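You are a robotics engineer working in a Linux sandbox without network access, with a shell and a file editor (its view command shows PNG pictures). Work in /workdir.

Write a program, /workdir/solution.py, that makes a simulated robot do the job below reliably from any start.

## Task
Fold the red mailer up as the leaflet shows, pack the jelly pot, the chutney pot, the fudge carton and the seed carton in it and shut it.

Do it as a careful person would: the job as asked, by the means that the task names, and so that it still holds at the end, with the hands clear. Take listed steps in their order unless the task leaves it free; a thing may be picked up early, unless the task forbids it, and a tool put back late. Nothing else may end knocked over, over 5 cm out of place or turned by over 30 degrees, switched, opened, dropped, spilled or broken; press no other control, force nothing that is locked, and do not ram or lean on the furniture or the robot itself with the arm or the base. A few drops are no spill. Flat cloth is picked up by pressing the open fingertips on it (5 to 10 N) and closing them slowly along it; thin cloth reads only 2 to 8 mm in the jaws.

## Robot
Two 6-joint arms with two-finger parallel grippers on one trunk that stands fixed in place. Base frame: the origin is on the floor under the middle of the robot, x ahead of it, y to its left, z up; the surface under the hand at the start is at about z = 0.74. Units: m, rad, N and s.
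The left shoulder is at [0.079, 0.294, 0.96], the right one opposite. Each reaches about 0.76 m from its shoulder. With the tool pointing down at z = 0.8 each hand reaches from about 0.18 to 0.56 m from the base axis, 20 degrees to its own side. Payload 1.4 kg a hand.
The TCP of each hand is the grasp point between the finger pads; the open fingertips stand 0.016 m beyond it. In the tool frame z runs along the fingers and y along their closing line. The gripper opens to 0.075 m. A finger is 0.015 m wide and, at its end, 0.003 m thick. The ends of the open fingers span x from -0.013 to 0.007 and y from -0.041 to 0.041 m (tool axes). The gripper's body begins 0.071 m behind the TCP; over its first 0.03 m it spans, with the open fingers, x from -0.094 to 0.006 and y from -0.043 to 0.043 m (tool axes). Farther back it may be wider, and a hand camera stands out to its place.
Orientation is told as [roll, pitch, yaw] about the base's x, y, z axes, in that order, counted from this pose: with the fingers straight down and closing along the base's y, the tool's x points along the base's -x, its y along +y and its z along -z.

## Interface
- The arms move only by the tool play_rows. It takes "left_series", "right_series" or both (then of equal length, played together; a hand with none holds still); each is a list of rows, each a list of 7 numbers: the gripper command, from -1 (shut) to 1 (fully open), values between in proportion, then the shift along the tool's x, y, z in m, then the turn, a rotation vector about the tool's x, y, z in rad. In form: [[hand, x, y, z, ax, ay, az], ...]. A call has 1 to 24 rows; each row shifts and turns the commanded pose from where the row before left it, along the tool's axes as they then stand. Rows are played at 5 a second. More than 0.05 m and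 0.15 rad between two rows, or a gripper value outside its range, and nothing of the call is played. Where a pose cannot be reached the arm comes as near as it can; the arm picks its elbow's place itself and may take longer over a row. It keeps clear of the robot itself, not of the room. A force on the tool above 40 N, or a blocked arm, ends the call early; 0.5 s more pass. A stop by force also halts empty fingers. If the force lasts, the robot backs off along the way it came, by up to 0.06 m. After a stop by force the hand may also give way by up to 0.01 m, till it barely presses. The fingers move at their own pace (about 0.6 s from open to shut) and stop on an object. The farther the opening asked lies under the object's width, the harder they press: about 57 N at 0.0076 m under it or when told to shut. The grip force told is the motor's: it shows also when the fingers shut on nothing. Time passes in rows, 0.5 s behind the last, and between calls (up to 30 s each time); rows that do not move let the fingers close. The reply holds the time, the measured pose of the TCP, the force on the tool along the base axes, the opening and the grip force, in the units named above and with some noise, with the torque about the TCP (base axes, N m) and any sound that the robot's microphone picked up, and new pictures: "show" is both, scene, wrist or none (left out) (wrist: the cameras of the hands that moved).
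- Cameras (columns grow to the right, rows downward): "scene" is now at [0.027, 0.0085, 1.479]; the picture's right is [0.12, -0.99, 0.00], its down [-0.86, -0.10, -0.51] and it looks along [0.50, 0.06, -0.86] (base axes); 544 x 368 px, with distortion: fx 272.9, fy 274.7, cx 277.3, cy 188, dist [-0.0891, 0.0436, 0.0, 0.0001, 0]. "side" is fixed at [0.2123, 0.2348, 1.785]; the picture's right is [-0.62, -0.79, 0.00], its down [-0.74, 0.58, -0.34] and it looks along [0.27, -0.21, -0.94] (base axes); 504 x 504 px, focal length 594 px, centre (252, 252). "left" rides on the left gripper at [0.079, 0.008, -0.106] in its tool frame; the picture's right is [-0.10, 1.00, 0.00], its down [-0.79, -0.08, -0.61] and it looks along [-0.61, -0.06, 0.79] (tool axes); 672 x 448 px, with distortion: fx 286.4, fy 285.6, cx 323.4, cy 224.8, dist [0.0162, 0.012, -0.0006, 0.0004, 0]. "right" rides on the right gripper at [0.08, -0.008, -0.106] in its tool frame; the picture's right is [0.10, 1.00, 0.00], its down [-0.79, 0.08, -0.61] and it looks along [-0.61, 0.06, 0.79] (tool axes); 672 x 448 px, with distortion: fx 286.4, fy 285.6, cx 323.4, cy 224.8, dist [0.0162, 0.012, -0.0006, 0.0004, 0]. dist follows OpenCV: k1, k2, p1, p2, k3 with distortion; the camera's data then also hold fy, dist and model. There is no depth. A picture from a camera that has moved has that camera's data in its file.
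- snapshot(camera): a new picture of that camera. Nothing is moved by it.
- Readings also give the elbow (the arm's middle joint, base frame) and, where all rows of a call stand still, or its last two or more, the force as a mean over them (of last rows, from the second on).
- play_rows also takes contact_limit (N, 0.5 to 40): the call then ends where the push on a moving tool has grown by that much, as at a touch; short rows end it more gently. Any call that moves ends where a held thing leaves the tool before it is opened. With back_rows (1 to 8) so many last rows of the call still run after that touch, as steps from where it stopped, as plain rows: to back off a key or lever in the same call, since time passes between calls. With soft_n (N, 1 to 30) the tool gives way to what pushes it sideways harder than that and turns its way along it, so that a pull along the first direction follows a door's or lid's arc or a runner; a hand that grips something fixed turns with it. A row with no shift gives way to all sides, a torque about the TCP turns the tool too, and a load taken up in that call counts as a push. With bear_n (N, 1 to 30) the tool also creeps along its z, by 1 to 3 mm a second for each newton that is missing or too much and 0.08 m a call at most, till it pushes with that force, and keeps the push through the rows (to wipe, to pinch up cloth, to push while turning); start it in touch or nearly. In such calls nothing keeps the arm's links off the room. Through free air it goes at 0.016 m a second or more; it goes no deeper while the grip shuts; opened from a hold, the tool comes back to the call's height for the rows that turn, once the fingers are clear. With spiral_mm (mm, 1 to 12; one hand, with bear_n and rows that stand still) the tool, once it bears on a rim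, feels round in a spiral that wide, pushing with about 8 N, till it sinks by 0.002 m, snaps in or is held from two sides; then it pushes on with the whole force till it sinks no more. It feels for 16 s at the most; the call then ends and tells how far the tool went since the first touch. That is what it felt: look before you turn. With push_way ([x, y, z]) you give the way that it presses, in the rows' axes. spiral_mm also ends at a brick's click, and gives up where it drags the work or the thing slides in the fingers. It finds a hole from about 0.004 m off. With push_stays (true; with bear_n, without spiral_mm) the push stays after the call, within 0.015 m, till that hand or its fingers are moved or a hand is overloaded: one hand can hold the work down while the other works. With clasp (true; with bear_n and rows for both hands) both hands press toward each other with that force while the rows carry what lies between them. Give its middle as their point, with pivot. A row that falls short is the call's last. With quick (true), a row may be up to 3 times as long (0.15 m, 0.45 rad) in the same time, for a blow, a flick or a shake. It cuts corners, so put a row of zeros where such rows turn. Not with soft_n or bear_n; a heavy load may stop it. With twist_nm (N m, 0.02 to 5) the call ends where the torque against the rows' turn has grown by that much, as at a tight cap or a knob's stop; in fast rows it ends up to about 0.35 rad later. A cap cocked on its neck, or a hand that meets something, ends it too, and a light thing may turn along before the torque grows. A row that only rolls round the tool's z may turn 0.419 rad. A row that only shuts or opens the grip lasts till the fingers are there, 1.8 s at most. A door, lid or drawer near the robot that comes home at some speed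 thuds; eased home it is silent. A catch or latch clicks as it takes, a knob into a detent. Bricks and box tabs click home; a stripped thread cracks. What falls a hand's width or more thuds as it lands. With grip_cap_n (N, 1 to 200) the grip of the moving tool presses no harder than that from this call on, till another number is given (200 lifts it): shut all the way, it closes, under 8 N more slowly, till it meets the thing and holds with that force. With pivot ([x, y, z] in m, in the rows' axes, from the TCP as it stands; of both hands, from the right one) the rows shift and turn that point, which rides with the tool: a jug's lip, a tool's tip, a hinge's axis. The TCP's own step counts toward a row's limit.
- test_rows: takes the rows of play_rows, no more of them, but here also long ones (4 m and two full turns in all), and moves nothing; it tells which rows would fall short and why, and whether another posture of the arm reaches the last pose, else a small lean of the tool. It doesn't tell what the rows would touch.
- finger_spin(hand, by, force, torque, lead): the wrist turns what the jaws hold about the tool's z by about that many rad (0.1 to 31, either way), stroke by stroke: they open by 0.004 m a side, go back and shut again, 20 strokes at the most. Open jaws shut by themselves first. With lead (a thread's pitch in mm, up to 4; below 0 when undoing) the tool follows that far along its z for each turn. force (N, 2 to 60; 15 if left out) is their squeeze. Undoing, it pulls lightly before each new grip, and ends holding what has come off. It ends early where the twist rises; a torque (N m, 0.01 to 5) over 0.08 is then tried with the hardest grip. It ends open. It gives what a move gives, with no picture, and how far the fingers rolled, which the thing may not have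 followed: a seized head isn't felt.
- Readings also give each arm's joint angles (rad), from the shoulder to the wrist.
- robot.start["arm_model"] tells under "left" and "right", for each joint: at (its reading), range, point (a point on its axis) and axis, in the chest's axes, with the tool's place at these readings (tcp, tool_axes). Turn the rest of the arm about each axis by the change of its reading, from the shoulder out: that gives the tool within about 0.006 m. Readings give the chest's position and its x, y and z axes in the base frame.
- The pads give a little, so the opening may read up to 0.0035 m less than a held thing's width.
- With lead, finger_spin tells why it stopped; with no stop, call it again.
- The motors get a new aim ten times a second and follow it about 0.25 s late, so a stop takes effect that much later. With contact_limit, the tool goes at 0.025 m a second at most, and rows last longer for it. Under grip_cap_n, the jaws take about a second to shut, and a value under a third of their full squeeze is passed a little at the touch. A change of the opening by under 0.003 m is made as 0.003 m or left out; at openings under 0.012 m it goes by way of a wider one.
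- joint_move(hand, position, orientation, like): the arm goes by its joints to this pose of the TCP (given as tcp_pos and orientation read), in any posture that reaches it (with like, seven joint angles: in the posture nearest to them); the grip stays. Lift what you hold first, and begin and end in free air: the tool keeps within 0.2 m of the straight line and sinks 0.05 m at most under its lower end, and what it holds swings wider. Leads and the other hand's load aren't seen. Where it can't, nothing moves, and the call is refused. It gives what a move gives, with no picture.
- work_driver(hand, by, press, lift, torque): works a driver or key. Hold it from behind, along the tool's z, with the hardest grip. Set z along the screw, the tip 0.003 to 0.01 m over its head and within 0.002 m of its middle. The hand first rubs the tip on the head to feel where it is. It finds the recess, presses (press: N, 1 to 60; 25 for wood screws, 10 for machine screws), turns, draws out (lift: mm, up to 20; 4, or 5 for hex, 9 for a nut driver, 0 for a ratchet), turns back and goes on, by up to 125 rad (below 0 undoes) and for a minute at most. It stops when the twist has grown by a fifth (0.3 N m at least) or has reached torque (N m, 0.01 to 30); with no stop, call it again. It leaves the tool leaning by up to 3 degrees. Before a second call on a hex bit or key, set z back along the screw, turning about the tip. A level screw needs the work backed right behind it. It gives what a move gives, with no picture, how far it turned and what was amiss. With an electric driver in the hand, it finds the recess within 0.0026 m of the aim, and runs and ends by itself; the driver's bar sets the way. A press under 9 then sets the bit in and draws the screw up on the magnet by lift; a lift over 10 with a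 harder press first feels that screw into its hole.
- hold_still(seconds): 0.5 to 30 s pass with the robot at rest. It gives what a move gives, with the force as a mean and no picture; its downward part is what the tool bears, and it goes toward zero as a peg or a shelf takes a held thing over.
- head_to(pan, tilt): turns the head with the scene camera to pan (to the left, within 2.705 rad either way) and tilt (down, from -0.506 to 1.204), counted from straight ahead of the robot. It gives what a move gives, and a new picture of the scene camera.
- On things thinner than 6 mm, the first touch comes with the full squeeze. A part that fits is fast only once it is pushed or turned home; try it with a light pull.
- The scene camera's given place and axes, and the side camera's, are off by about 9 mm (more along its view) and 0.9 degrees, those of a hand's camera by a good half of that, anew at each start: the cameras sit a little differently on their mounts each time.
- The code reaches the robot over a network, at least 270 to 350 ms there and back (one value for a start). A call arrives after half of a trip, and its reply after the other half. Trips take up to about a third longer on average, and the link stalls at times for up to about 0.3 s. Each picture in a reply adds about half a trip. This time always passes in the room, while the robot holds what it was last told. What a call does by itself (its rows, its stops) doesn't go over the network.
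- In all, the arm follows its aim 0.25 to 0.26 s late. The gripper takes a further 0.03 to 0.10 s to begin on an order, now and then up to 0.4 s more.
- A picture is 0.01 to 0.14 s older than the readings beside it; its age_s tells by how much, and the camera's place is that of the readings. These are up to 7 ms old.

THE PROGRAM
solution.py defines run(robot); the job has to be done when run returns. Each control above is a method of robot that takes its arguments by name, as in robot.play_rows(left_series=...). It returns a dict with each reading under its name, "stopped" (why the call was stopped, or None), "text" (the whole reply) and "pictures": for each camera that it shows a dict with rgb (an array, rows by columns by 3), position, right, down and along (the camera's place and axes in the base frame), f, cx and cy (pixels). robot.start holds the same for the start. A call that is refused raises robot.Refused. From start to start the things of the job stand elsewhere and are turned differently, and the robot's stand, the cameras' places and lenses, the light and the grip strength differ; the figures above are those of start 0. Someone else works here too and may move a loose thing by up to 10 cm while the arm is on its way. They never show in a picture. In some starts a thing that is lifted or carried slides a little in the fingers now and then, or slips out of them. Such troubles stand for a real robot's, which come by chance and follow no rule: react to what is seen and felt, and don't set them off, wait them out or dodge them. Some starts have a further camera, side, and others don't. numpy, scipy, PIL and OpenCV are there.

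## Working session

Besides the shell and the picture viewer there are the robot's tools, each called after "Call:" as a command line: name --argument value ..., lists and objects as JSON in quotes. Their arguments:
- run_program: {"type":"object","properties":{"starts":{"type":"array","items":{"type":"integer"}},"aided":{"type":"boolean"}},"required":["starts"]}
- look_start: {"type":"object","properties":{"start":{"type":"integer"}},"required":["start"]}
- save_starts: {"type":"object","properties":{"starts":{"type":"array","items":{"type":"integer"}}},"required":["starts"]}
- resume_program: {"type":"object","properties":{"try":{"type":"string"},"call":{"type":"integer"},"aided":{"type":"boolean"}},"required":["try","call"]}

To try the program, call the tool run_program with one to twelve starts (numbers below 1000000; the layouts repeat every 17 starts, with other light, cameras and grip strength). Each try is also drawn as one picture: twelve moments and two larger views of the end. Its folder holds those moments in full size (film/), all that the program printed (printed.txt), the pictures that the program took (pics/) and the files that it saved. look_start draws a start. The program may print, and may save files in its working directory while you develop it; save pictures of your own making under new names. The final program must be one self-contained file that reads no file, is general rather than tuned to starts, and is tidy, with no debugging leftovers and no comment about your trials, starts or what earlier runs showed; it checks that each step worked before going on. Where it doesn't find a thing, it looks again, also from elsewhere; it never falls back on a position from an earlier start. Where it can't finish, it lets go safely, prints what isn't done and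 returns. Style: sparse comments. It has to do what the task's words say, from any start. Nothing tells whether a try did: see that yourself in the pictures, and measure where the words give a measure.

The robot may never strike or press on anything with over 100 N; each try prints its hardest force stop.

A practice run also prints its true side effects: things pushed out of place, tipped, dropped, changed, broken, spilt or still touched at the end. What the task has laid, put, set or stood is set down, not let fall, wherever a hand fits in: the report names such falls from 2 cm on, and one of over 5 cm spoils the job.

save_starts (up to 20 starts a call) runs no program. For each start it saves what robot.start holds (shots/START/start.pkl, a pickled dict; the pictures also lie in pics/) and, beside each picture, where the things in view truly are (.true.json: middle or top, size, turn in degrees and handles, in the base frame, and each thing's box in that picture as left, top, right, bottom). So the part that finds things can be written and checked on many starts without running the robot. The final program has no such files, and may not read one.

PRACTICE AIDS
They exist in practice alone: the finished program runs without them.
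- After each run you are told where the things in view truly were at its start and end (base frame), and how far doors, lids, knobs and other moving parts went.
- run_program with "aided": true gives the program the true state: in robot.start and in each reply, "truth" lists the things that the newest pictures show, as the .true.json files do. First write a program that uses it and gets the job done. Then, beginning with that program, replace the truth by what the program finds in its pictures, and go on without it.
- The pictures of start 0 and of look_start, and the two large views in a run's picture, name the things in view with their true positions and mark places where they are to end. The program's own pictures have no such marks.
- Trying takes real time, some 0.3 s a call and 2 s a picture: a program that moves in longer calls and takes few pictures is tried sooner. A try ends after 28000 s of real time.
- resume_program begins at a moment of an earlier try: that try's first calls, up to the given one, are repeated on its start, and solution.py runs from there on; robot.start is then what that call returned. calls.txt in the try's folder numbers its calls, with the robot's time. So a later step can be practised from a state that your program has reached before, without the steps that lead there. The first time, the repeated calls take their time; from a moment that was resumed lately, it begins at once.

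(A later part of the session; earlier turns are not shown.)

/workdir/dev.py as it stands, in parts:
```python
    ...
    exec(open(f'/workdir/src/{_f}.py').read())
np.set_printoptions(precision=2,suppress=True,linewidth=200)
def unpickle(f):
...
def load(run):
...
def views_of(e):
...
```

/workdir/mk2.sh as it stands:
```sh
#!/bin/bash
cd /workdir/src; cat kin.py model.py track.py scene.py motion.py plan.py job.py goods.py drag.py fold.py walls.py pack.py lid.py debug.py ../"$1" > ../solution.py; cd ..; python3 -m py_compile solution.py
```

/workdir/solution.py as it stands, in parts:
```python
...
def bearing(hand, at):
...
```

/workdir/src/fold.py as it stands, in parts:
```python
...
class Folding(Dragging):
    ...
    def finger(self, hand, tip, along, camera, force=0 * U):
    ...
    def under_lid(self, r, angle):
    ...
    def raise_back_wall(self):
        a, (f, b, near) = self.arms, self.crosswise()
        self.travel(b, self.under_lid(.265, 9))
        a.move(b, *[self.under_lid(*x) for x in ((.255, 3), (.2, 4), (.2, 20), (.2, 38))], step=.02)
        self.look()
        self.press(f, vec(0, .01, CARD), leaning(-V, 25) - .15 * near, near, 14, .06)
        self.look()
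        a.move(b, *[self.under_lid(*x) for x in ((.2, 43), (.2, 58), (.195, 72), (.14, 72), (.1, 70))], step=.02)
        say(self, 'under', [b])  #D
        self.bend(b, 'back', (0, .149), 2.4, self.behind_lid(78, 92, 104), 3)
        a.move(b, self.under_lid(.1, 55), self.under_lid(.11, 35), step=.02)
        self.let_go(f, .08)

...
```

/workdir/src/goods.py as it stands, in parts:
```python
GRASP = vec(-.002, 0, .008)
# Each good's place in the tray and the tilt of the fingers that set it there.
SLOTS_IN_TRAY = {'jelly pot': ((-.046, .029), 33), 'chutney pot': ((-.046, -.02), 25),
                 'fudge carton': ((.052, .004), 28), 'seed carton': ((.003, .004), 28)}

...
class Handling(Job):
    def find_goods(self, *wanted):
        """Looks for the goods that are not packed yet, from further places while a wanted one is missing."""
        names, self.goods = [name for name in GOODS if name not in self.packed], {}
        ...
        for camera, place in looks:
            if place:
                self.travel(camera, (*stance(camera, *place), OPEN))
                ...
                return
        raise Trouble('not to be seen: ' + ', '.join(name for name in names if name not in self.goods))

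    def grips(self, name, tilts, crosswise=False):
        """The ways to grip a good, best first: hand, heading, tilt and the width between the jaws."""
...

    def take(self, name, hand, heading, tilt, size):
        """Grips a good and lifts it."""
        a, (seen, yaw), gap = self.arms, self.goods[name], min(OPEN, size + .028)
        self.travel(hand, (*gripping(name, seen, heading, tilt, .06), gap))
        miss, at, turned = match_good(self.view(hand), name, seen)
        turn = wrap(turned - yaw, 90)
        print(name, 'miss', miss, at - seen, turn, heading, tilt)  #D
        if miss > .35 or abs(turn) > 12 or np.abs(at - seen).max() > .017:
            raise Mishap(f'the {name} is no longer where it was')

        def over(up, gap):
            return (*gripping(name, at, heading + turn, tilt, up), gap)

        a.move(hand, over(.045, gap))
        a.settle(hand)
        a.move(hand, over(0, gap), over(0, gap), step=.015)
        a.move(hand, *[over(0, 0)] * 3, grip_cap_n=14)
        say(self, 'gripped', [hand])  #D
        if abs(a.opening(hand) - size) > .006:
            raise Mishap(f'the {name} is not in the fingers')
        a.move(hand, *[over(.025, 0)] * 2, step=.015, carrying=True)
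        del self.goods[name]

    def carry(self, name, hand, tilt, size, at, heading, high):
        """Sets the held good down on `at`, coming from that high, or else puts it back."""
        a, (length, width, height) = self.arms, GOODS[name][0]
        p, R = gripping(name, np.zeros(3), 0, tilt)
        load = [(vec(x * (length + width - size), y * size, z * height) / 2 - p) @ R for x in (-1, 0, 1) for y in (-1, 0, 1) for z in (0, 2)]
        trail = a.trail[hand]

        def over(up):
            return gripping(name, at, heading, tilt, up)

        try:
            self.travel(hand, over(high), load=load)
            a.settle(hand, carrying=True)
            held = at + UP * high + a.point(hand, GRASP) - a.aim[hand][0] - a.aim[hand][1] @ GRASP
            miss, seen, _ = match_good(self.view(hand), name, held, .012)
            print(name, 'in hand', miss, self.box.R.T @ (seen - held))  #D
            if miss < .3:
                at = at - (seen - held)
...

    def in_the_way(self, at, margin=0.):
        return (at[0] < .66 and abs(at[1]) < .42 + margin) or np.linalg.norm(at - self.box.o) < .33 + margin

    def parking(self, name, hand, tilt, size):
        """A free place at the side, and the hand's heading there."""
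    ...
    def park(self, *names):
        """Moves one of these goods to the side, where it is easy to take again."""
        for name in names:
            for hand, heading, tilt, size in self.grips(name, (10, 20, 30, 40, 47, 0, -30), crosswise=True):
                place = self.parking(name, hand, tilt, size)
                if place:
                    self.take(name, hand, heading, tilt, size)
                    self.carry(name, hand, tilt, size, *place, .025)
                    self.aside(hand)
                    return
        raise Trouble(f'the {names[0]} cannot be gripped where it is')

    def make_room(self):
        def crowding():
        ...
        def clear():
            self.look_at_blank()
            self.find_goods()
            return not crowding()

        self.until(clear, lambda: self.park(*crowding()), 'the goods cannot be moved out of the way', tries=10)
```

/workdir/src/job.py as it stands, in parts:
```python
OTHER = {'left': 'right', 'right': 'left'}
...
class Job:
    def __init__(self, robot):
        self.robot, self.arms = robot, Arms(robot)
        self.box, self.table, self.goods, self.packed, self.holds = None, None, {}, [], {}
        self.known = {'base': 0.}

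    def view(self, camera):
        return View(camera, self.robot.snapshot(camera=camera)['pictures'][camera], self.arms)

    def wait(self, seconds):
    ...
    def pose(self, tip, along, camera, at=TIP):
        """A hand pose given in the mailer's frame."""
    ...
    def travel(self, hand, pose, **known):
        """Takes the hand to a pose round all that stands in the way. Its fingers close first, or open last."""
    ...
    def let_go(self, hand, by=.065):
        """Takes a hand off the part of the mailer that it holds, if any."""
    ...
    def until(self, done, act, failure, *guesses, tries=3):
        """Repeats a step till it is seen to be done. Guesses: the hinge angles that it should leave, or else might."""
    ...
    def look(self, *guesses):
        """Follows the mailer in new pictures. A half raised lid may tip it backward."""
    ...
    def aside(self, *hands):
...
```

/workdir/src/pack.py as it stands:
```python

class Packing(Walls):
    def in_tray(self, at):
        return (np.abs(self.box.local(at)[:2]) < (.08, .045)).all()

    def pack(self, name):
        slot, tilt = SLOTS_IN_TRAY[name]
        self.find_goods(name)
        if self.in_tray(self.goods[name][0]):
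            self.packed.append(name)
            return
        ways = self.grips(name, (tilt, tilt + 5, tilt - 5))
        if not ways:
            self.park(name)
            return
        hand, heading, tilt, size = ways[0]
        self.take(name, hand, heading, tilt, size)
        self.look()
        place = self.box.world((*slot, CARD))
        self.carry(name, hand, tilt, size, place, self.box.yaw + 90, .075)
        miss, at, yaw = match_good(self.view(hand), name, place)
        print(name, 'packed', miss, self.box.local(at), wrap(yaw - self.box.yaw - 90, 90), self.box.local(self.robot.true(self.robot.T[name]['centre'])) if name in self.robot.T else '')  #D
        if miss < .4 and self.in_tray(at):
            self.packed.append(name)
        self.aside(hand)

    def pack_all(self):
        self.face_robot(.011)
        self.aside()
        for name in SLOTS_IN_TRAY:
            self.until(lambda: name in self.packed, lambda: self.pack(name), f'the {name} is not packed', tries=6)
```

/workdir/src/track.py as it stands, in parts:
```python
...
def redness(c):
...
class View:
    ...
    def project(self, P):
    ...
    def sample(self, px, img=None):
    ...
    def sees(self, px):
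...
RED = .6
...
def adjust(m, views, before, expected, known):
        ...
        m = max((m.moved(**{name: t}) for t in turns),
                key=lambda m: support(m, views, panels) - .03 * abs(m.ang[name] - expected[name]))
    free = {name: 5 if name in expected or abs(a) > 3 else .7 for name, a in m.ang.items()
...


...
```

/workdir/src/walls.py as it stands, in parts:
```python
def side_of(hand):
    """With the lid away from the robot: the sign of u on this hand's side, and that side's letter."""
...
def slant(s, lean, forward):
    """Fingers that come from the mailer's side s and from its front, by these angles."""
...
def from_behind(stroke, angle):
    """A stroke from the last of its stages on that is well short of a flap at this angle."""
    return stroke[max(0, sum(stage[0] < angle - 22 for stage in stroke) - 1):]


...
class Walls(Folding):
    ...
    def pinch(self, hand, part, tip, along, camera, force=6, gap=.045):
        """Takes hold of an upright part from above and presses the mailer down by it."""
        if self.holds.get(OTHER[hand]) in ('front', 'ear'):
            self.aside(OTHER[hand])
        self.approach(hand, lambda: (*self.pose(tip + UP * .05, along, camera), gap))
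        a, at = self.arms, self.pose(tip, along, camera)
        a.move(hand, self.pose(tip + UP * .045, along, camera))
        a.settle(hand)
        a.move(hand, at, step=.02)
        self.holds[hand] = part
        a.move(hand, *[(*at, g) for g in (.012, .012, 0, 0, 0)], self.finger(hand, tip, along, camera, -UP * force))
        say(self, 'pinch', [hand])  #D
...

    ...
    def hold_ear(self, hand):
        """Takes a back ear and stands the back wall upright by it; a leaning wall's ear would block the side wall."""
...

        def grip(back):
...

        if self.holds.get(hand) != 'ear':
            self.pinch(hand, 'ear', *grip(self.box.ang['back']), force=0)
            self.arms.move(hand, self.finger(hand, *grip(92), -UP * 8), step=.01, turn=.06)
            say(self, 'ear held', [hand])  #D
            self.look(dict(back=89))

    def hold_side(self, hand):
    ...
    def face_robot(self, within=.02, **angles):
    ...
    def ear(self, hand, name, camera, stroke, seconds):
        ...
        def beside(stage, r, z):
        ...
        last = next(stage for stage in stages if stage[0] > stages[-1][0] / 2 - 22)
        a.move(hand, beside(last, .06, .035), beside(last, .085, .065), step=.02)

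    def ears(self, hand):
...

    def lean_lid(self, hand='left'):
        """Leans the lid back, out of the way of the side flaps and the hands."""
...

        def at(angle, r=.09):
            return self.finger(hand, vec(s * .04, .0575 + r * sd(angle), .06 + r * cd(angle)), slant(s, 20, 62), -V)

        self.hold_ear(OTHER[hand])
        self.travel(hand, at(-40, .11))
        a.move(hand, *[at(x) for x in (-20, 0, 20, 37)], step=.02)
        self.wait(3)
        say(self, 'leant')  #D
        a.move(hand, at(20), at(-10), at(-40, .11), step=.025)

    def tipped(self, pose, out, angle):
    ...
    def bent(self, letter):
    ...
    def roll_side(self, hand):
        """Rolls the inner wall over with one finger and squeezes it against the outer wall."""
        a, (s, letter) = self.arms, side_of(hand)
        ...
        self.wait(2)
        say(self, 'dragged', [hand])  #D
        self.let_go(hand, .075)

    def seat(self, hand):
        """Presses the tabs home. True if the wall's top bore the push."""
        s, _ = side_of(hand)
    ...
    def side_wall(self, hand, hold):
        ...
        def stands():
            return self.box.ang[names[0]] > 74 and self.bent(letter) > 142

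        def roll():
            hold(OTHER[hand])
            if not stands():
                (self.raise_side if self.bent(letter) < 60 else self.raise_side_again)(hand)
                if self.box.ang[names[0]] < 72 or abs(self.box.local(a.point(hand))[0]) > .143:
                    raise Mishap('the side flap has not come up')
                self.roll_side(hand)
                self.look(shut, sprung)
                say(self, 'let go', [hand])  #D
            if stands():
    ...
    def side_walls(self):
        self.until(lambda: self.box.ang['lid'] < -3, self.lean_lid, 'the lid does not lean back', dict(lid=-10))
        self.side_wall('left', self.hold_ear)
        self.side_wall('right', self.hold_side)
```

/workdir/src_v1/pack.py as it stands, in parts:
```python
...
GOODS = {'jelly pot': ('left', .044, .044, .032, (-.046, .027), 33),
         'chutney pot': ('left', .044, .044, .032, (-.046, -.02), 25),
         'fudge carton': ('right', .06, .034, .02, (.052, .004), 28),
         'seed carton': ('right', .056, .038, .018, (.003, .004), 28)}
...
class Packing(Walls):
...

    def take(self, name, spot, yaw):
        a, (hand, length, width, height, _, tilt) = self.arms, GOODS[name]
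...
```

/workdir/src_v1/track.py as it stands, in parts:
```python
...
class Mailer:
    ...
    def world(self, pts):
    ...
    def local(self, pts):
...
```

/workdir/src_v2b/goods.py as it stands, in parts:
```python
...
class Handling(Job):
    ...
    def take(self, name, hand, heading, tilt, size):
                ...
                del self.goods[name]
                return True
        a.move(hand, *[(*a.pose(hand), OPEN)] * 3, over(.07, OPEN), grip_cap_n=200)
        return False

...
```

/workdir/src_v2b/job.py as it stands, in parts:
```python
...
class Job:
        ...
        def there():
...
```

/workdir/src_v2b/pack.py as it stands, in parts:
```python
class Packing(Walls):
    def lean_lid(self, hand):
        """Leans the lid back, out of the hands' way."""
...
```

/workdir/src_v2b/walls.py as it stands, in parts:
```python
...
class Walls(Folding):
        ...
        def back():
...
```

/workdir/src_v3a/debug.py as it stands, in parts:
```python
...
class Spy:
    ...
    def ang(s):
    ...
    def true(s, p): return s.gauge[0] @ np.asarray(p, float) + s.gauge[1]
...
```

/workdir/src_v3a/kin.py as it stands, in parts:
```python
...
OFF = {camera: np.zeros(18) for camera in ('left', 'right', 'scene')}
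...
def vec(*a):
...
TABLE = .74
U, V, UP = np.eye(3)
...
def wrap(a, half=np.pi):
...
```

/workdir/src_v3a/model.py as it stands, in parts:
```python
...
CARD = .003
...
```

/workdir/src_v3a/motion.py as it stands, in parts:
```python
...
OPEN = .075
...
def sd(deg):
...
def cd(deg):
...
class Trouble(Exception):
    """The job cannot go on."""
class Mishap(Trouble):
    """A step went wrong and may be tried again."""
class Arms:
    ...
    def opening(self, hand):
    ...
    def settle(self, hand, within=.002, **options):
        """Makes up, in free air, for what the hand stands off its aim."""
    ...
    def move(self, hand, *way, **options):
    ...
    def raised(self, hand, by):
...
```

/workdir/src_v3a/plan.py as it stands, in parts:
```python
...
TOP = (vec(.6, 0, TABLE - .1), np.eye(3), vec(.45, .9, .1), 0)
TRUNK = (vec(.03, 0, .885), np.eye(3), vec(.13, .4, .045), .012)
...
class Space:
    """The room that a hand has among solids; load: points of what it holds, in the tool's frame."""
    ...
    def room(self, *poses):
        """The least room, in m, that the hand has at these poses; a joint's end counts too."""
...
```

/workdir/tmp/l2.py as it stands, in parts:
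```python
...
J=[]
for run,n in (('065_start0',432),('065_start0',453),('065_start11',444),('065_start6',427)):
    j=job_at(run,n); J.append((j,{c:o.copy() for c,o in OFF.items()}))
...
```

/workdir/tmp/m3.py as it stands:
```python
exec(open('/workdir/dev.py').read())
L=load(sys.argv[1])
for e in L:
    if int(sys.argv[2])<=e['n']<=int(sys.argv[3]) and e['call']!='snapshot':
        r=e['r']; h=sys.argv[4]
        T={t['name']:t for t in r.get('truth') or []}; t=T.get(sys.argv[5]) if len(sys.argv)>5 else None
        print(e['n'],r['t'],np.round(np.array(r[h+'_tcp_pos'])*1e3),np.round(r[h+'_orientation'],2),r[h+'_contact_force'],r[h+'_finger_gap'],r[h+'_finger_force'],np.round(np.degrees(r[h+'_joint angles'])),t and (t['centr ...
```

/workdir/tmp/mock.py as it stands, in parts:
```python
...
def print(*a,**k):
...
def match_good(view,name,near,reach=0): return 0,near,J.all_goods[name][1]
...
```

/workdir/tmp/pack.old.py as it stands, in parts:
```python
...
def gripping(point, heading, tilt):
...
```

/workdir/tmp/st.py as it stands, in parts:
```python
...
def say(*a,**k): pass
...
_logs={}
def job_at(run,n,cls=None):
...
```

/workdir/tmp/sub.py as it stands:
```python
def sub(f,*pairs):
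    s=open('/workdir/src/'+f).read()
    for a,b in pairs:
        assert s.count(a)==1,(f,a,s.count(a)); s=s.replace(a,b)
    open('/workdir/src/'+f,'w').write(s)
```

```bash
cd /workdir && ./lg 065_start4 sideL pack | cut -c1-170 | head -70; python3 tmp/hist.py 065_start5 wingL 400 470; python3 tmp/m3.py 065_start1 224 240 left; ./lg 065_start1 ends turn | tail -32 | cut -c1-150
```

```text
== sideL@502
#507 tipped l[-244 3 11] F[-0.3 -0.1 0.1] g0 r[105 17 33] F[-0.8 3 -3.4] g2 | M[4 -8 12] y-0 t5 | back=87 lid=-14 fearR=97 outerR=3
#509 down l[-208 1 8] F[1.2 0.3 -0.2] g0 r[103 20 27] F[-0.1 0.7 -8.4] g2 | M[5 -5 1] | back=88 outerR=1 outerL=8 topL=4 innerL=4
 look#512 d[-1 1] y0.5 sh0.67 0s 
 look#516 d[0 1] y-0.2 sh0.66 0s 
#516 upright l[-125 10 88] F[1.7 0.3 -0.4] g40 |  fearR=99 bearR=94 bearL=89 outerL=84 topL=7 innerL=6
#517 rolled l[-101 5 33] F[0 -2.9 2 ] g41 | M[11 -12 1] y7 t0 | bearR=102 fearL=89 outerL=89 topL=80 innerL=88 wingL=5
 >>#518 ['stopped in row 5 (left hand): the held thing left the tool; the commanded pose is now the measured one']
#519 deep l[-91 20 27] F[0.2 -3.1 -0.2] g27 | M[15 -1 1] y1 t0 | fearR=97 bearR=99 topL=70 innerL=105 wingL=37
 >>#520 ['stopped in row 5 (left hand): the held thing left the tool; the commanded pose is now the measured one']
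#521 deep l[-93 -12 5] F[-0.6 0 -1.8] g28 | M[14 -3 1] y2 t0 | 
#522 0 0.028 l[-93 -5 8] F[0.2 0.2 0.4] g28 | M[13 -2 2] y2 t0 | 
#523 4 0.022 l[-87 0 15] F[0.2 1.1 -3.4] g22 | M[9 1 2] | bearR=96 topL=69 innerL=98
#524 9 0.016 l[-93 -1 15] F[-0 0.5 -1.3] g15 | M[6 0 2] | topL=70 innerL=104
#525 9 0.011 l[-95 -1 14] F[0.9 1.3 -3.6] g14 | M[3 1 2] | 
#526 4 0 l[-106 -1 15] F[1.3 1.3 -4.4] g9 | M[-5 0 3] y0 t1 | bearR=93 topL=72 innerL=109
#527 0 0 l[-102 -1 14] F[-0.4 0.2 -0.3] g8 | M[0 1 2] y-1 t0 | topL=74 innerL=107
 >>#528 ['heard: click, click']
#529 dragged l[-102 0 9] F[-0.7 4.9 -16.4] g9 | M[0 1 2] y-1 t0 | topL=80 innerL=100
 look#534 d[1 2] y0.1 sh0.66 1s outerL=90+8 innerL=100+17 fearL=90+10 topL=80-12 
#534 let go l[-107 -44 74] F[0.2 0.2 0.2] g32 | M[-1 -2 2] | 
 look#538 d[0 3] y0.2 sh0.56 0s outerL=90+8 wingL=16-17 innerL=100+17 fearL=90+10 topL=80-12 WRONG
#542 press l[-96 -11 58] F[-0.1 -0.4 -17.9] g0 | M[0 -3 2] | topL=89 innerL=91 wingL=16
#543 seated l[-96 -11 58] F[-0.1 -0.4 -17.9] g0 | M[0 -3 2] | 
 look#547 d[1 4] y-0.2 sh0.59 1s outerL=90+8 innerL=91+21 topL=89-9 
== sideR@548
 look#554 d[0 1] y-0.0 sh0.77 2s 
 look#557 d[-0 2] y0.1 sh0.69 0s 
#562 pinch l[-100 -11 30] F[-0.2 -0.5 -6.5] g9 | M[0 -2 1] | lid=-12 bearR=88
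 look#564 d[1 -0] y0.0 sh0.76 0s 
#569 tipped l[-108 -14 34] F[0.2 -0.2 1.5] g9 r[245 1 11] F[-0.2 0.2 -0.1] g0 | M[-5 -8 12] y-0 t5 | 
#571 down l[-105 -13 30] F[0.3 -0.3 -6.7] g9 r[206 -1 8] F[-0.3 0.2 0.3] g0 | M[-5 -4 2] | outerR=8 topR=4 innerR=3 outerL=90
 look#574 d[1 1] y0.1 sh0.65 0s 
 look#578 d[-0 0] y0.8 sh0.60 0s innerR=6-6 
#578 upright r[122 -1 88] F[-0.6 -0.1 -0.2] g40 | M[0 0 1] y-1 t0 | outerR=86 topR=7 innerR=6
#579 rolled r[87 -3 32] F[0.9 -0 -3.2] g40 | M[0 0 1] y-1 t0 | fearR=95 bearR=90 outerR=90 topR=99 innerR=35
#580 deep r[90 -2 15] F[-0 0.3 -3 ] g28 | M[0 0 1] y-1 t0 | fearR=92 innerR=59
#581 0 0.028 r[90 -2 15] F[-0.1 1 -1.6] g28 | M[0 1 1] y-1 t0 | 
#582 4 0.022 r[95 -1 15] F[0.1 0.2 0.2] g22 | M[-1 1 1] y-1 t0 | fearR=90 topR=75 innerR=96
#583 9 0.016 r[96 0 15] F[-0.2 0.1 -0.5] g16 | M[-1 1 1] y-1 t0 | 
#584 9 0.011 r[96 0 15] F[0.2 -0.2 0.1] g15 | M[-1 1 1] y-1 t0 | 
#585 4 0 r[100 1 15] F[0.6 -0.2 0.1] g11 | M[0 1 1] y-1 t0 | topR=70 innerR=109
#586 0 0 r[101 1 16] F[0.1 0.6 -1.6] g8 | M[0 1 1] y-1 t0 | topR=73
 >>#587 ['heard: click, click']
#588 dragged r[101 1 8] F[0.7 4.5 -15.9] g9 | M[0 1 1] y-1 t0 | topR=82 innerR=99
 look#593 d[0 1] y0.3 sh0.61 1s innerR=98-15 
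#593 let go r[101 -35 73] F[0.3 -0.4 1.1] g32 |  
 look#597 d[-0 1] y0.3 sh0.67 0s innerR=98-14 topR=82+6 
#599 press r[94 -12 58] F[0.3 -0.1 -19.7] g0 |  topR=91 innerR=90
#600 seated r[94 -12 58] F[0.3 -0.1 -19.8] g0 |  
 look#604 d[1 1] y0.2 sh0.55 1s innerR=89+11 outerR=90+9 
== pack@605
wingL 400@708:0.2 438@774:6.3 439@776:6.7
225 420.1 [382. 312. 779.] [-0.93 -0.   -0.03] [-1.2, -0.6, 1.6] 0.0 42.0 [-21.  56.   0.  88.  63.  42. -35.] None
226 421.9 [384. 281. 751.] [-0.94  0.   -0.03] [-3.0, -2.4, 2.7] 0.0 0.0 [-17.  58.   0.  92.  54.  40. -30.] None
227 423.4 [383. 315. 774.] [-0.92  0.   -0.03] [0.8, -0.2, -1.2] 0.0 0.1 [-21.  57.   0.  88.  63.  43. -35.] None
228 424.7 [382. 317. 779.] [-0.92  0.   -0.03] [1.5, -0.1, -2.1] 0.0 0.1 [-22.  56.   0.  88.  64.  43. -35.] None
229 430.4 [383. 318. 779.] [-0.92  0.   -0.03] [-0.2, 0.1, -1.8] 0.0 0.0 [-22.  56.   0.  88.  64.  43. -35.] None
230 431.4 [383. 318. 779.] [-0.92  0.   -0.03] [0.8, 1.3, -0.8] 0.0 0.1 [-22.  56.   0.  88.  64.  43. -35.] None
231 432.7 [383. 318. 779.] [-0.92  0.   -0.03] [2.2, 0.0, -2.4] 0.0 0.0 [-22.  56.   0.  88.  64.  43. -35.] None
232 437.0 [231. 543. 973.] [ 0.06 -0.21  1.01] [1.4, 0.7, 0.5] 0.0 0.1 [-53.   4.   0. 101.  63.  94.   5.] None
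233 441.5 [231. 543. 973.] [ 0.06 -0.21  1.01] [2.0, 1.5, 1.2] 0.0 0.0 [-53.   4.   0. 101.  63.  94.   5.] None
235 446.9 [391. 325. 781.] [-0.93 -0.   -0.06] [-4.3, -1.7, 1.5] 0.0 0.1 [-22.  59.   0.  81.  70.  43. -39.] None
236 450.2 [391. 223. 862.] [-0.93 -0.   -0.05] [4.1, 1.4, -0.8] 0.0 0.2 [ -8.  39.   0.  96.  59.  38. -18.] None
239 457.6 [390. 223. 863.] [-0.93 -0.   -0.05] [2.1, 2.0, -2.0] 0.0 0.1 [ -8.  39.   0.  96.  59.  38. -18.] None
240 459.1 [390. 223. 863.] [-0.93 -0.   -0.05] [1.6, 2.0, -0.3] 0.0 0.0 [ -8.  39.   0.  96.  59.  38. -18.] None
#215 front 152 [-22 -22 27] r[-19 -25 33] F[-0.3 5.8 -6.5] g0 |  front=138 fearR=-5 fearL=-5
#216 front 152 [-22 -22 27] r[-20 -23 29] F[-0.8 7.4 -10.4] g0 |  front=143 fearR=-16 fearL=-16
#217 front 152 [-22 -22 27] r[-20 -22 28] F[-0.8 7.7 -10.5] g0 |  fearR=-21 fearL=-21
#218 held r[-20 -21 27] F[-0.8 6.6 -9.7] g0 | M[1 2 1] | front=146 fearR=-28 fearL=-28
 look#224 d[-1 -1] y0.0 sh0.68 1s fearR=-13+16 WRONG
 >>#226 ['stopped in row 5 (left hand): the force on the tool passed its limit at 40 N (the readings are from after the stop); the commanded pose is n
Trying again: stopped in row 5 (left hand): the force on the tool passed its limit at 40 N (the readings are from after the stop)
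 at raise_back_wall:1505 move:780 play:762
 look#234 d[-0 -2] y-0.8 sh0.66 0s 
 look#238 d[-1 0] y-0.6 sh0.65 0s 
 look#243 d[-2 0] y-0.6 sh0.64 1s 
#246 press r[-2 9 2] F[-0.2 -0.8 -12.7] g0 | M[2 0 1] y1 t0 | front=87 fearR=-13 fearL=-13
 look#249 d[-1 -0] y-0.7 sh0.54 0s 
#250 under l[1 100 96] F[-0.1 -1.5 -1.1] g0 | M[1 0 1] y1 t0 | back=61 lid=15
#251 back 78 [0 83 88] l[0 80 92] F[-0.5 -1.4 -0.4] g0 | M[1 0 1] y1 t0 | back=72
#252 back 92 [0 61 92] l[-2 62 89] F[-0.2 -1.7 -0.5] g0 | M[1 0 1] y1 t0 | back=84
#253 back 104 [0 42 90] l[2 43 92] F[-0.1 -2.8 -2 ] g0 | M[1 0 1] y1 t0 | back=96 tuck=-0
#254 back 104 [0 42 90] l[2 42 92] F[-0.1 -3.1 -2.2] g0 | M[1 0 1] y1 t0 | 
#255 held l[2 42 92] F[-0.1 -3.1 -2.2] g0 | M[1 0 1] y1 t0 | 
 look#261 d[-1 -0] y-0.7 sh0.72 0s 
 look#266 d[-2 -2] y-0.6 sh0.67 0s 
#268 block l[1 154 61] F[0.1 -0.3 -0.3] g0 r[-22 -67 2] F[-0.3 0.5 -6.8] g0 | M[2 2 1] y1 t0 | back=49 lid=10
#269 back 55 [0 96 46] l[-1 96 48] F[-0.3 -0 -0.3] g0 | M[2 -4 1] y1 t0 | 
#270 back 72 [0 82 55] l[-1 79 58] F[-0.2 -1 -0.4] g0 | M[2 -5 4] y1 t2 | back=63
#271 back 89 [0 65 59] l[-1 62 62] F[0.3 -2.8 -1.6] g0 | M[2 -5 3] y-0 t2 | back=82
#272 back 106 [0 48 59] l[1 49 59] F[0.1 -2.9 -1.9] g0 | M[4 -5 2] | back=96
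#273 back 126 [0 29 51] l[1 28 53] F[0.3 -2.6 -3.8] g0 | M[4 -5 1] | back=118
#274 back 148 [0 12 36] l[1 13 41] F[0.3 -2 -5.7] g0 | M[4 -5 1] | back=136
#275 back 148 [0 12 36] l[0 12 40] F[0.4 -2.2 -6.6] g0 | M[4 -5 1] | back=137 bearR=-3 bearL=-3
#276 held l[1 12 39] F[0.3 -2 -6 ] g0 | M[4 -5 1] | bearR=-6 bearL=-6
 look#281 d[-2 -1] y-0.5 sh0.61 0s 
== turn@282
```

```bash
cd /workdir && cat > tmp/g1.py <<'E'
exec(open('/workdir/tmp/st.py').read())
j=job_at('065_start3',136); j.box=None; j.table=None
for c in OFF: OFF[c][:]=0
for name,yaws in (('jelly pot',[0]),('fudge carton',[0,45,90,135])):
  for yaw in yaws:
    print(name,yaw)
    for x in np.arange(.18,.74,.03)[::-1]:
        row=''
        for y in np.arange(.57,-.001,-.03):
            j.goods={name:(vec(x,y,TABLE),yaw)}
            sp=Space('left',.072,[TOP,TRUNK]); at=j.goods[name][0]; radial=bearing('left',at); ch='.'
            hs=[radial+t for t in range(-105,106,15)] if 'pot' in name else [yaw+t for t in range(0,360,90)]
            for c,tilts in (('o',(10,20,30,40,0,-30)),('f',(44,)),('F',(48,)),('n',(-15,-40,-50))):
                if any(sp.room(*[gripping(name,at,h,t,up) for up in (.012,.04,.07)])>.003 for t in tilts for h in hs): ch=c; break
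            row+=ch
        print(f'{x:.2f}',row)
E
python3 tmp/g1.py > tmp/g1.txt; python3 - <<'E'
L=open('/workdir/tmp/g1.txt').read().split('\n'); B=[L[i*20:i*20+20] for i in range(5)]
for r in zip(*B): print(' | '.join(f'{x:26s}' for x in r))
E
python3 - <<'E'
import json,glob
for s in range(17):
    T=json.load(open(f'/workdir/shots/{s}/pics/000_scene.true.json')); T=T if isinstance(T,list) else T.get('things',T)
    print(s,[(t['name'][:3],round(t['centre'][0],2),round(t['centre'][1],2)) for t in T if t['name'].endswith(('pot','carton'))])
E
```

```text
jelly pot 0                | fudge carton 0             | fudge carton 45            | fudge carton 90            | fudge carton 135          
0.72 ...FFFfffffffFFF....  | 0.72 ....FFfffffffFF.....  | 0.72 ....................  | 0.72 ....FFfffffffFF.....  | 0.72 .................... 
0.69 .FffoooooooooooffF..  | 0.69 .FFfooooooooooofFF..  | 0.69 ..FFFfffFFFfffFFF...  | 0.69 .FFfooooooooooofFF..  | 0.69 ..FFFfffFFFfffFFF... 
0.66 fooooooooooooooooofF  | 0.66 FfooooooooooooooofF.  | 0.66 ffoooooooooooooooffF  | 0.66 FfooooooooooooooofF.  | 0.66 ffoooooooooooooooffF 
0.63 oooooooooooooooooooo  | 0.63 ooooooooooooooooooof  | 0.63 oooooooooooooooooooo  | 0.63 ooooooooooooooooooof  | 0.63 oooooooooooooooooooo 
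0.60 oooooooooooooooooooo  | 0.60 oooooooooooooooooooo  | 0.60 oooooooooooooooooooo  | 0.60 oooooooooooooooooooo  | 0.60 oooooooooooooooooooo 
0.57 oooooooooooooooooooo  | 0.57 oooooooooooooooooooo  | 0.57 oooooooooooooooooooo  | 0.57 oooooooooooooooooooo  | 0.57 oooooooooooooooooooo 
0.54 oooooooooooooooooooo  | 0.54 oooooooooooooooooooo  | 0.54 oooooooooooooooooooo  | 0.54 oooooooooooooooooooo  | 0.54 oooooooooooooooooooo 
0.51 oooooooooooooooooooo  | 0.51 oooooooooooooooooooo  | 0.51 oooooooooooooooooooo  | 0.51 oooooooooooooooooooo  | 0.51 oooooooooooooooooooo 
0.48 oooooooooooooooooooo  | 0.48 oooooooooooooooooooo  | 0.48 oooooooooooooooooooo  | 0.48 oooooooooooooooooooo  | 0.48 oooooooooooooooooooo 
0.45 oooooooooooooooooooo  | 0.45 oooooooooooooooooooo  | 0.45 oooooooooooooooooooo  | 0.45 oooooooooooooooooooo  | 0.45 oooooooooooooooooooo 
0.42 oooooooooooooooooooo  | 0.42 oooooooooooooooooooo  | 0.42 oooooooooooooooooooo  | 0.42 oooooooooooooooooooo  | 0.42 oooooooooooooooooooo 
0.39 oooooooooooooooooooo  | 0.39 oooooooooooooooooooo  | 0.39 oooooooooooooooooooo  | 0.39 oooooooooooooooooooo  | 0.39 oooooooooooooooooooo 
0.36 oooooooooooooooooooo  | 0.36 oooooooooooooooooooo  | 0.36 oooooooooooooooooooo  | 0.36 oooooooooooooooooooo  | 0.36 oooooooooooooooooooo 
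0.33 oooooooooooooooooooo  | 0.33 oooooooooooooooooooo  | 0.33 oooooooooooooooooooo  | 0.33 oooooooooooooooooooo  | 0.33 oooooooooooooooooooo 
0.30 oooooooooooooooooooo  | 0.30 oooooooooooooooooooo  | 0.30 oooooooooooooooooooo  | 0.30 oooooooooooooooooooo  | 0.30 oooooooooooooooooooo 
0.27 oooooooooooooooooooo  | 0.27 oooooooooooooooooooo  | 0.27 oooooooooooooooooooo  | 0.27 oooooooooooooooooooo  | 0.27 oooooooooooooooooooo 
0.24 oooooooooooooooooooo  | 0.24 oooooooooooooooooooo  | 0.24 oooooooooooooooooooo  | 0.24 oooooooooooooooooooo  | 0.24 oooooooooooooooooooo 
0.21 oooooonnnnnnnnnnnnnn  | 0.21 oooooonnnnnnnnnnnnnn  | 0.21 oooooonnnnnnnnnnnnnn  | 0.21 oooooonnnnnnnnnnnnnn  | 0.21 oooooonnnnnnnnnnnnnn 
0.18 ooooo...............  | 0.18 ooooo...............  | 0.18 ooooo...............  | 0.18 ooooo...............  | 0.18 ooooo............... 
0 [('jel', 0.57, 0.36), ('chu', 0.38, 0.31), ('fud', 0.55, -0.22), ('see', 0.34, -0.29)]
1 [('jel', 0.34, 0.4), ('chu', 0.58, 0.35), ('fud', 0.35, -0.21), ('see', 0.47, -0.27)]
2 [('jel', 0.42, 0.46), ('chu', 0.45, 0.34), ('fud', 0.35, -0.3), ('see', 0.46, -0.35)]
3 [('jel', 0.23, 0.24), ('chu', 0.33, 0.26), ('fud', 0.35, -0.33), ('see', 0.44, -0.34)]
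4 [('jel', 0.39, 0.51), ('chu', 0.5, 0.37), ('fud', 0.69, -0.19), ('see', 0.46, -0.27)]
5 [('jel', 0.49, 0.14), ('chu', 0.45, 0.26), ('fud', 0.63, -0.51), ('see', 0.49, -0.48)]
6 [('jel', 0.27, 0.43), ('chu', 0.57, 0.2), ('fud', 0.55, -0.36), ('see', 0.36, -0.23)]
7 [('jel', 0.42, 0.34), ('chu', 0.31, 0.33), ('fud', 0.57, -0.34), ('see', 0.51, -0.14)]
8 [('jel', 0.36, 0.29), ('chu', 0.32, 0.5), ('fud', 0.32, -0.26), ('see', 0.5, -0.32)]
9 [('jel', 0.33, 0.33), ('chu', 0.54, 0.39), ('fud', 0.33, -0.47), ('see', 0.4, -0.54)]
10 [('jel', 0.41, 0.42), ('chu', 0.6, 0.24), ('fud', 0.55, -0.2), ('see', 0.4, -0.37)]
11 [('jel', 0.25, 0.3), ('chu', 0.57, 0.26), ('fud', 0.34, -0.2), ('see', 0.3, -0.3)]
12 [('jel', 0.34, 0.57), ('chu', 0.32, 0.48), ('fud', 0.29, -0.17), ('see', 0.41, -0.14)]
13 [('jel', 0.38, 0.13), ('chu', 0.61, 0.27), ('fud', 0.44, -0.52), ('see', 0.51, -0.42)]
14 [('jel', 0.49, 0.52), ('chu', 0.26, 0.37), ('fud', 0.23, -0.22), ('see', 0.52, -0.24)]
15 [('jel', 0.57, 0.28), ('chu', 0.31, 0.29), ('fud', 0.37, -0.45), ('see', 0.37, -0.29)]
16 [('jel', 0.24, 0.37), ('chu', 0.38, 0.45), ('fud', 0.27, -0.36), ('see', 0.38, -0.27)]
```

```bash
cd /workdir && cp -r src src_v3b && cat > tmp/e1.py <<'E'
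exec(open('/workdir/tmp/sub.py').read())
s=open('/workdir/src/goods.py').read()
a,b=s.index("    def take(self"),s.index("    def in_the_way")
s=s[:a]+'''    def take(self, name, hand, heading, tilt, size):
        """Grips a good and lifts it. Returns where it stood and the hand's heading there."""
        a, (seen, yaw), gap = self.arms, self.goods[name], min(OPEN, size + .028)
        self.travel(hand, (*gripping(name, seen, heading, tilt, .06), gap))
        miss, at, turned = match_good(self.view(hand), name, seen)
        turn = wrap(turned - yaw, 90)
        print(name, 'miss', miss, at - seen, turn, heading, tilt)  #D
        if miss > .35 or abs(turn) > 12 or np.abs(at - seen).max() > .017:
            raise Mishap(f'the {name} is no longer where it was')

        def over(up, gap):
            return (*gripping(name, at, heading + turn, tilt, up), gap)

        a.move(hand, over(.045, gap))
        a.settle(hand)
        a.move(hand, *[over(up, gap) for up in (.032, .02, .011, .005, .001, 0)])
        a.move(hand, *[over(0, 0)] * 3, grip_cap_n=14)
        a.trail[hand] = [over(.06, gap)]
        say(self, 'gripped', [hand])  #D
        if abs(a.opening(hand) - size) > .006:
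            raise Mishap(f'the {name} is not in the fingers')
        a.move(hand, *[over(.03, 0)] * 2, step=.015, carrying=True)
        del self.goods[name]
        return at, heading + turn

    def set_down(self, name, hand, tilt, size, at, heading, high):
        """Carries the held good to that high over `at`, lowers it and lets go."""
        a, (length, width, height) = self.arms, GOODS[name][0]
        p, R = gripping(name, np.zeros(3), 0, tilt)
        load = [(vec(x * (length + width - size), y * size, z * height) / 2 - p) @ R for x in (-1, 0, 1) for y in (-1, 0, 1) for z in (0, 2)]

        def over(up):
            return gripping(name, at, heading, tilt, up)

        self.travel(hand, over(high), load=load)
        a.settle(hand, carrying=True)
        a.move(hand, *map(over, (high, .022, .013, .007, .002, -.002, -.002)), step=.015, carrying=True)
        say(self, 'down', [hand])  #D
        if a.opening(hand) < size - .012:
            raise Mishap(f'the {name} has slipped out')
        if a.pose(hand)[0][2] > over(.022)[0][2]:
            raise Mishap(f'the {name} does not go down')
        above = (*a.raised(hand, max(high + .005, .05)), size + .009)
        a.trail[hand] = [above]
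        a.move(hand, a.pose(hand), *[(*a.pose(hand), size + .009)] * 3)
        a.move(hand, above, step=.025, grip_cap_n=200)

    def carry(self, name, way, place, high):
        """Takes a good to place(), a point and a heading. If that fails, it is put back."""
        a, (hand, _, tilt, size) = self.arms, way
        origin = self.take(name, *way)
        try:
            self.set_down(name, hand, tilt, size, *place(), high)
        except Mishap:
            if a.gap[hand] == 0 and a.opening(hand) > size - .012:
                a.move(hand, a.raised(hand, .004), *a.trail[hand][:1], step=.02)
                self.set_down(name, hand, tilt, size, *origin, .03)
            raise

'''+s[b:]
open('/workdir/src/goods.py','w').write(s)
sub('goods.py',
("""{'jelly pot': ((-.046, .029), 33), 'chutney pot': ((-.046, -.02), 25),
                 'fudge carton': ((.052, .004), 28), 'seed carton': ((.003, .004), 28)}""",
"""{'jelly pot': ((-.046, .028), (35, 38)), 'chutney pot': ((-.046, -.021), (22, 27)),
                 'fudge carton': ((.052, .002), (28, 33, 38)), 'seed carton': ((.003, .002), (28, 33, 38))}"""),
("and the tilt of the fingers that set it there","and the tilts of the fingers that can set it there"),
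("""            for hand, heading, tilt, size in self.grips(name, (10, 20, 30, 40, 47, 0, -30), crosswise=True):
                place = self.parking(name, hand, tilt, size)
                if place:
                    self.take(name, hand, heading, tilt, size)
                    self.carry(name, hand, tilt, size, *place, .025)
                    self.aside(hand)
                    return
""","""            for tilts in ((10, 20, 30, 40, 0, -30), (44, -40), (48, -50)):
                for way in self.grips(name, tilts, crosswise=True):
                    place = self.parking(name, way[0], *way[2:])
                    if place:
                        self.carry(name, way, lambda: place, .03)
                        self.aside(way[0])
                        return
"""))
open('/workdir/src/pack.py','w').write('''

class Packing(Walls):
    def check_tray(self, hand, name):
        """Counts a good as packed if the hand's camera shows one more label in the tray."""
        (slot, _), view, cell = SLOTS_IN_TRAY[name], self.view(hand), .002
        grid = np.stack(np.broadcast_arrays(np.arange(-.09, .09, cell)[:, None], np.arange(-.056, .056, cell), CARD + GOODS[name][0][2]), -1)
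        px = view.project(self.box.world(grid))
        pale = (redness(view.sample(px)) < RED) & view.sees(px)
        spots = grid[cv2.erode(pale.astype(np.uint8), np.ones((8, 8)), borderValue=0) > 0][:, :2]
        for other in self.packed.values():
            spots = spots[np.linalg.norm(spots - other, axis=1) > .036]
        if len(spots) > 8:
            nearest = spots[np.linalg.norm(spots - slot, axis=1).argmin()]
            self.packed[name] = spots[np.linalg.norm(spots - nearest, axis=1) < .025].mean(0)
        print(name, 'packed', len(spots), self.packed.get(name), self.box.local(self.robot.true(self.robot.T[name]['centre'])) if name in self.robot.T else '')  #D

    def pack(self, name):
        slot, tilts = SLOTS_IN_TRAY[name]
        hand = 'left' if slot[0] < 0 else 'right'

        def place():
            self.look()
            return self.box.world((*slot, CARD)), self.box.yaw + 90

        if not self.find_goods(name) or (np.abs(self.box.local(self.goods[name][0])[:2]) < (.1, .056)).all():
            self.travel(hand, (*gripping(name, self.box.world((slot[0], -.01, CARD)), self.box.yaw + 90, 28, .11), .05))
        elif ways := self.grips(name, tilts):
            hand = ways[0][0]
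            self.carry(name, ways[0], place, .085)
        else:
            return self.park(name)
        self.check_tray(hand, name)
        self.aside(hand)

    def pack_all(self):
        if not self.packed:
            self.face_robot(.011)
        self.aside()
        for name in SLOTS_IN_TRAY:
            self.until(lambda: name in self.packed, lambda: self.pack(name), f'the {name} is not packed', tries=6)
''')
sub('goods.py',
('''from further places while a wanted one is missing."""''','''from further places while a wanted one is missing. True if none is."""'''),
("""                return
        raise Trouble('not to be seen: ' + ', '.join(name for name in names if name not in self.goods))
""","""                return True
        return False
"""),
("""            self.find_goods()
            return not crowding()
""","""            if not self.find_goods():
                raise Mishap('not to be seen: ' + ', '.join(name for name in GOODS if name not in self.goods))
            return not crowding()
"""))
sub('job.py',("None, None, {}, [], {}","None, None, {}, {}, {}"))
sub('walls.py',
("stage[0] < angle - 22 for stage in stroke","stage[0] < angle - 32 for stage in stroke"),
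("""        a.move(hand, beside(last, .06, .035), beside(last, .085, .065), step=.02)
""","""        p, R, _ = beside(last, .075, .06)
        a.move(hand, beside(last, .06, .035), (p, R), (p + self.box.R @ vec(s * .035, 0, .01), R), step=.02)
"""),
("""            self.pinch(hand, 'ear', *grip(self.box.ang['back']), force=0)
            self.arms.move(hand, self.finger(hand, *grip(92), -UP * 8), step=.01, turn=.06)
            say(self, 'ear held', [hand])  #D
            self.look(dict(back=89))
""","""            self.aside(OTHER[hand])
            self.pinch(hand, 'ear', *grip(min(self.box.ang['back'], 82)), force=0)
            self.arms.move(hand, self.finger(hand, *grip(91.5), -UP * 10), step=.01, turn=.06)
            say(self, 'ear held', [hand])  #D
            self.look(dict(back=90))
        if self.box.ang['back'] + self.box.ang['lid'] > 87:
            self.lean_lid(OTHER[hand])
"""),
("def lean_lid(self, hand='left'):","def lean_lid(self, hand):"),
("""        def at(angle, r=.09):
            return self.finger(hand, vec(s * .04, .0575 + r * sd(angle), .06 + r * cd(angle)), slant(s, 20, 62), -V)

        self.hold_ear(OTHER[hand])
        self.travel(hand, at(-40, .11))
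        a.move(hand, *[at(x) for x in (-20, 0, 20, 37)], step=.02)
        self.wait(3)
        say(self, 'leant')  #D
        a.move(hand, at(20), at(-10), at(-40, .11), step=.025)
""","""        def at(angle, r=.14):
            return self.finger(hand, vec(s * .002, .0575 + r * sd(angle), .06 + r * cd(angle)), slant(s, 17, 47), -V)

        self.travel(hand, at(-32, .16))
        a.move(hand, *[at(x) for x in (-16, 0, 19, 38)], step=.02)
        self.wait(3)
        say(self, 'leant')  #D
        a.move(hand, at(20), at(0), at(-25, .16), step=.025)
        self.look(dict(lid=-14))
        if self.box.ang['back'] + self.box.ang['lid'] > 87:
            raise Mishap('the lid does not lean back')
"""),
("""        say(self, 'dragged', [hand])  #D
        self.let_go(hand, .075)
""","""        say(self, 'dragged', [hand])  #D
        squeezed = .005 < a.opening(hand) < .012
        self.let_go(hand, .075)
        return squeezed
"""),
('''against the outer wall."""''','''against the outer wall. True if the two met."""'''),
("""            return self.box.ang[names[0]] > 74 and self.bent(letter) > 142
""","""            return a.clicks > clicks or (names[1] in self.known and self.box.ang[names[0]] > 74)
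"""),
("""            if not stands():
                (self.raise_side""","""            if not stands():
                if names[1] in self.known:
                    del self.known[names[1]], self.known[names[2]]
                    self.look(sprung)
                (self.raise_side"""),
("""                self.roll_side(hand)
                self.look(shut, sprung)
""","""                squeezed = self.roll_side(hand)
                self.look(shut, sprung)
                if squeezed and self.box.ang[names[0]] > 74:
                    self.known.update(zip(names[1:], (86, 94)))
"""),
("""        self.until(lambda: self.box.ang['lid'] < -3, self.lean_lid, 'the lid does not lean back', dict(lid=-10))
        self.side_wall('left', self.hold_ear)
        self.side_wall('right', self.hold_side)
""","""        for hand, hold in (('left', self.hold_ear), ('right', self.hold_side)):
            if 'outer' + side_of(hand)[1] not in self.known:
                self.side_wall(hand, hold)
"""))
sub('fold.py',
("""        a.move(b, *[self.under_lid(*x) for x in ((.255, 3), (.2, 4), (.2, 20), (.2, 38))], step=.02)
""","""        a.move(b, self.under_lid(.26, 5.5), step=.01)
        a.settle(b)
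        a.move(b, *[self.under_lid(*x) for x in ((.255, 4), (.245, 3.7), (.23, 4), (.2, 5), (.2, 20), (.2, 38))], step=.02)
"""))
sub('track.py',("- .03 * abs(m.ang[name] - expected[name]))","- 3 * np.tanh(abs(m.ang[name] - expected[name]) / 35))"))
E
python3 tmp/e1.py; cat tmp/tr.py; cat > tmp/p2.py <<'E'
exec(open('/workdir/tmp/st.py').read())
for run in ('065_start1','065_start4','065_start5','065_start14','065_start6'):
    L=load(run); _logs[run]=L; packed={}
    txt=open(f'/workdir/runs/{run}/log.txt').read(); txt=txt[txt.index('== pack'):]
    for (n,h),name in zip(re.findall(r'#(\d+) down (.)',txt),SLOTS_IN_TRAY):
        e=next(e for e in L if e['n']>int(n) and e['call']=='snapshot'); j=job_at(run,e['n']); hand={'l':'left','r':'right'}[h]
        j.view=lambda c:views_of(e)[0]; j.robot.T={}; j.packed=packed
        j.check_tray(hand,name); T={t['name']:t for t in e['r']['truth']}; print('     true',j.box.local(T[name]['centre']))
        for other in list(SLOTS_IN_TRAY)[len(packed):]:
            j.packed=dict(packed); print('     (absent)',end=' '); j.check_tray(hand,other)
E
sed -i 's/^np.set_printoptions(precision=2/np.set_printoptions(precision=3/' dev.py; python3 tmp/p2.py
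```

```text
__name__='x'
exec(open('/workdir/tmp/looks.py').read())
def fresh(l):
    return {AB[t['name'][11:]] for e in l.es for t in e['r'].get('truth') or [] if 'now' in t}
def guesses_of(l):
    if l.free==dict(base=15): return [dict(base=b) for b in (0,34)]
    g=[l.free,*l.others]
    return [{k:(dict(outer=58,top=38,inner=66)[k[:-1]] if a in (44,29,68) and k[:-1] in ('outer','top','inner') else a) for k,a in d.items()} for d in g]
def evaluate(run,only=None,verbose=False):
    n=0
    for l in looks(run):
        if only and l.n not in only: continue
        V_=views(l); prior=l.prior
        t=time.time(); m=track(prior,V_,guesses_of(l)); t=time.time()-t; T=l.truth; fr=fresh(l)|{'base'}; n+=1
        d=T.local(m.o)*1e3; bad={k:m.ang[k]-T.ang[k] for k in fr if abs(m.ang[k]-T.ang[k])>6}
        if only or verbose or bad or np.abs(d).max()>5 or m.share<.45:
            print(run[4:],l.n,f'{len(V_)}v {t:.1f}s d[{d[0]:.0f} {d[1]:.0f}] y{wrap(m.yaw-T.yaw,180):.1f} share {m.share:.2f} sup {m.support:.0f}',' '.join(f'{k}:{a:.0f}' for k,a in l.free.items()),'|',' '.join(f"{k}={T.ang[k]:.0f}{e:+.0f}" for k,e in bad.items()),flush=True)
    print(run,n,'looks')
    return m,V_
if len(sys.argv)>1:
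    only=[int(a) for a in sys.argv[2:]]
    m,V_=evaluate(sys.argv[1],only)
    if only: tile([draw(v,m,2 if v.name=='scene' else 1)[100:548,200:872] if v.name=='scene' else draw(v,m) for v in V_],2)
jelly pot packed 63 [-0.045  0.024] 
     true [-0.049  0.024  0.019]
     (absent) chutney pot packed 0 None 
     (absent) fudge carton packed 0 None 
     (absent) seed carton packed 0 None 
chutney pot packed 115 [-0.042 -0.021] 
     true [-0.046 -0.021  0.019]
     (absent) fudge carton packed 0 None 
     (absent) seed carton packed 0 None 
jelly pot packed 78 [-0.042  0.027] 
     true [-0.043  0.026  0.019]
     (absent) chutney pot packed 0 None 
     (absent) fudge carton packed 0 None 
     (absent) seed carton packed 0 None 
chutney pot packed 141 [-0.046 -0.025] 
     true [-0.048 -0.027  0.019]
     (absent) fudge carton packed 0 None 
     (absent) seed carton packed 0 None 
jelly pot packed 84 [-0.047  0.027] 
     true [-0.042  0.029  0.019]
     (absent) chutney pot packed 0 None 
     (absent) fudge carton packed 0 None 
     (absent) seed carton packed 0 None 
chutney pot packed 133 [-0.046 -0.028] 
     true [-0.04  -0.027  0.019]
     (absent) fudge carton packed 0 None 
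     (absent) seed carton packed 0 None 
jelly pot packed 65 [-0.04   0.027] 
     true [-0.046  0.027  0.019]
     (absent) chutney pot packed 0 None 
     (absent) fudge carton packed 0 None 
     (absent) seed carton packed 0 None 
chutney pot packed 157 [-0.045 -0.025] 
     true [-0.051 -0.025  0.019]
     (absent) fudge carton packed 0 None 
     (absent) seed carton packed 0 None 
jelly pot packed 59 [-0.043  0.032] 
     true [-0.047  0.026  0.019]
     (absent) chutney pot packed 0 None 
     (absent) fudge carton packed 0 None 
     (absent) seed carton packed 0 None 
chutney pot packed 147 [-0.043 -0.023] 
     true [-0.045 -0.027  0.019]
     (absent) fudge carton packed 0 None 
     (absent) seed carton packed 0 None 
fudge carton packed 258 [0.049 0.005] 
     true [0.045 0.008 0.013]
     (absent) seed carton packed 0 None 
seed carton packed 287 [0.003 0.001] 
     true [-0.     0.     0.012]
```

```bash
cd /workdir && python3 - <<'E'
import json,glob
import numpy as np
o=[]
for f in glob.glob('shots/*/pics/000_left.json')+glob.glob('shots/*/pics/000_right.json'):
    d=json.load(open(f)); o.append((d['f'],d['cy'],d.get('width'),d.get('height')))
print(sorted({round(x[0]) for x in o}), min(x[1] for x in o), max(x[1] for x in o), {x[2:] for x in o})
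E
python3 - <<'E'
exec(open('/workdir/tmp/st.py').read())
for s in (0,1,3,4,5,6,7,11,14,16):
    L=unpickle(f'/workdir/runs/065_start{s}/log.pkl'); p=L[0]['r']['pictures']
    print(s,{c:(round(p[c]['f']),np.asarray(p[c]['rgb']).shape[:2],round(p[c]['cy'])) for c in ('left','right','scene')})
E
```

```text
[286] 224.8 224.8 {(None, None)}
0 {'left': (286, (448, 672), 225), 'right': (286, (448, 672), 225), 'scene': (273, (368, 544), 188)}
1 {'left': (286, (448, 672), 225), 'right': (286, (448, 672), 225), 'scene': (289, (368, 544), 188)}
3 {'left': (286, (448, 672), 225), 'right': (286, (448, 672), 225), 'scene': (258, (368, 544), 188)}
4 {'left': (286, (448, 672), 225), 'right': (286, (448, 672), 225), 'scene': (240, (368, 544), 188)}
5 {'left': (286, (448, 672), 225), 'right': (286, (448, 672), 225), 'scene': (220, (368, 544), 188)}
6 {'left': (286, (448, 672), 225), 'right': (286, (448, 672), 225), 'scene': (275, (368, 544), 188)}
7 {'left': (286, (448, 672), 225), 'right': (286, (448, 672), 225), 'scene': (214, (368, 544), 188)}
11 {'left': (286, (448, 672), 225), 'right': (286, (448, 672), 225), 'scene': (248, (368, 544), 188)}
14 {'left': (286, (448, 672), 225), 'right': (286, (448, 672), 225), 'scene': (259, (368, 544), 188)}
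16 {'left': (286, (448, 672), 225), 'right': (286, (448, 672), 225), 'scene': (277, (368, 544), 188)}
```

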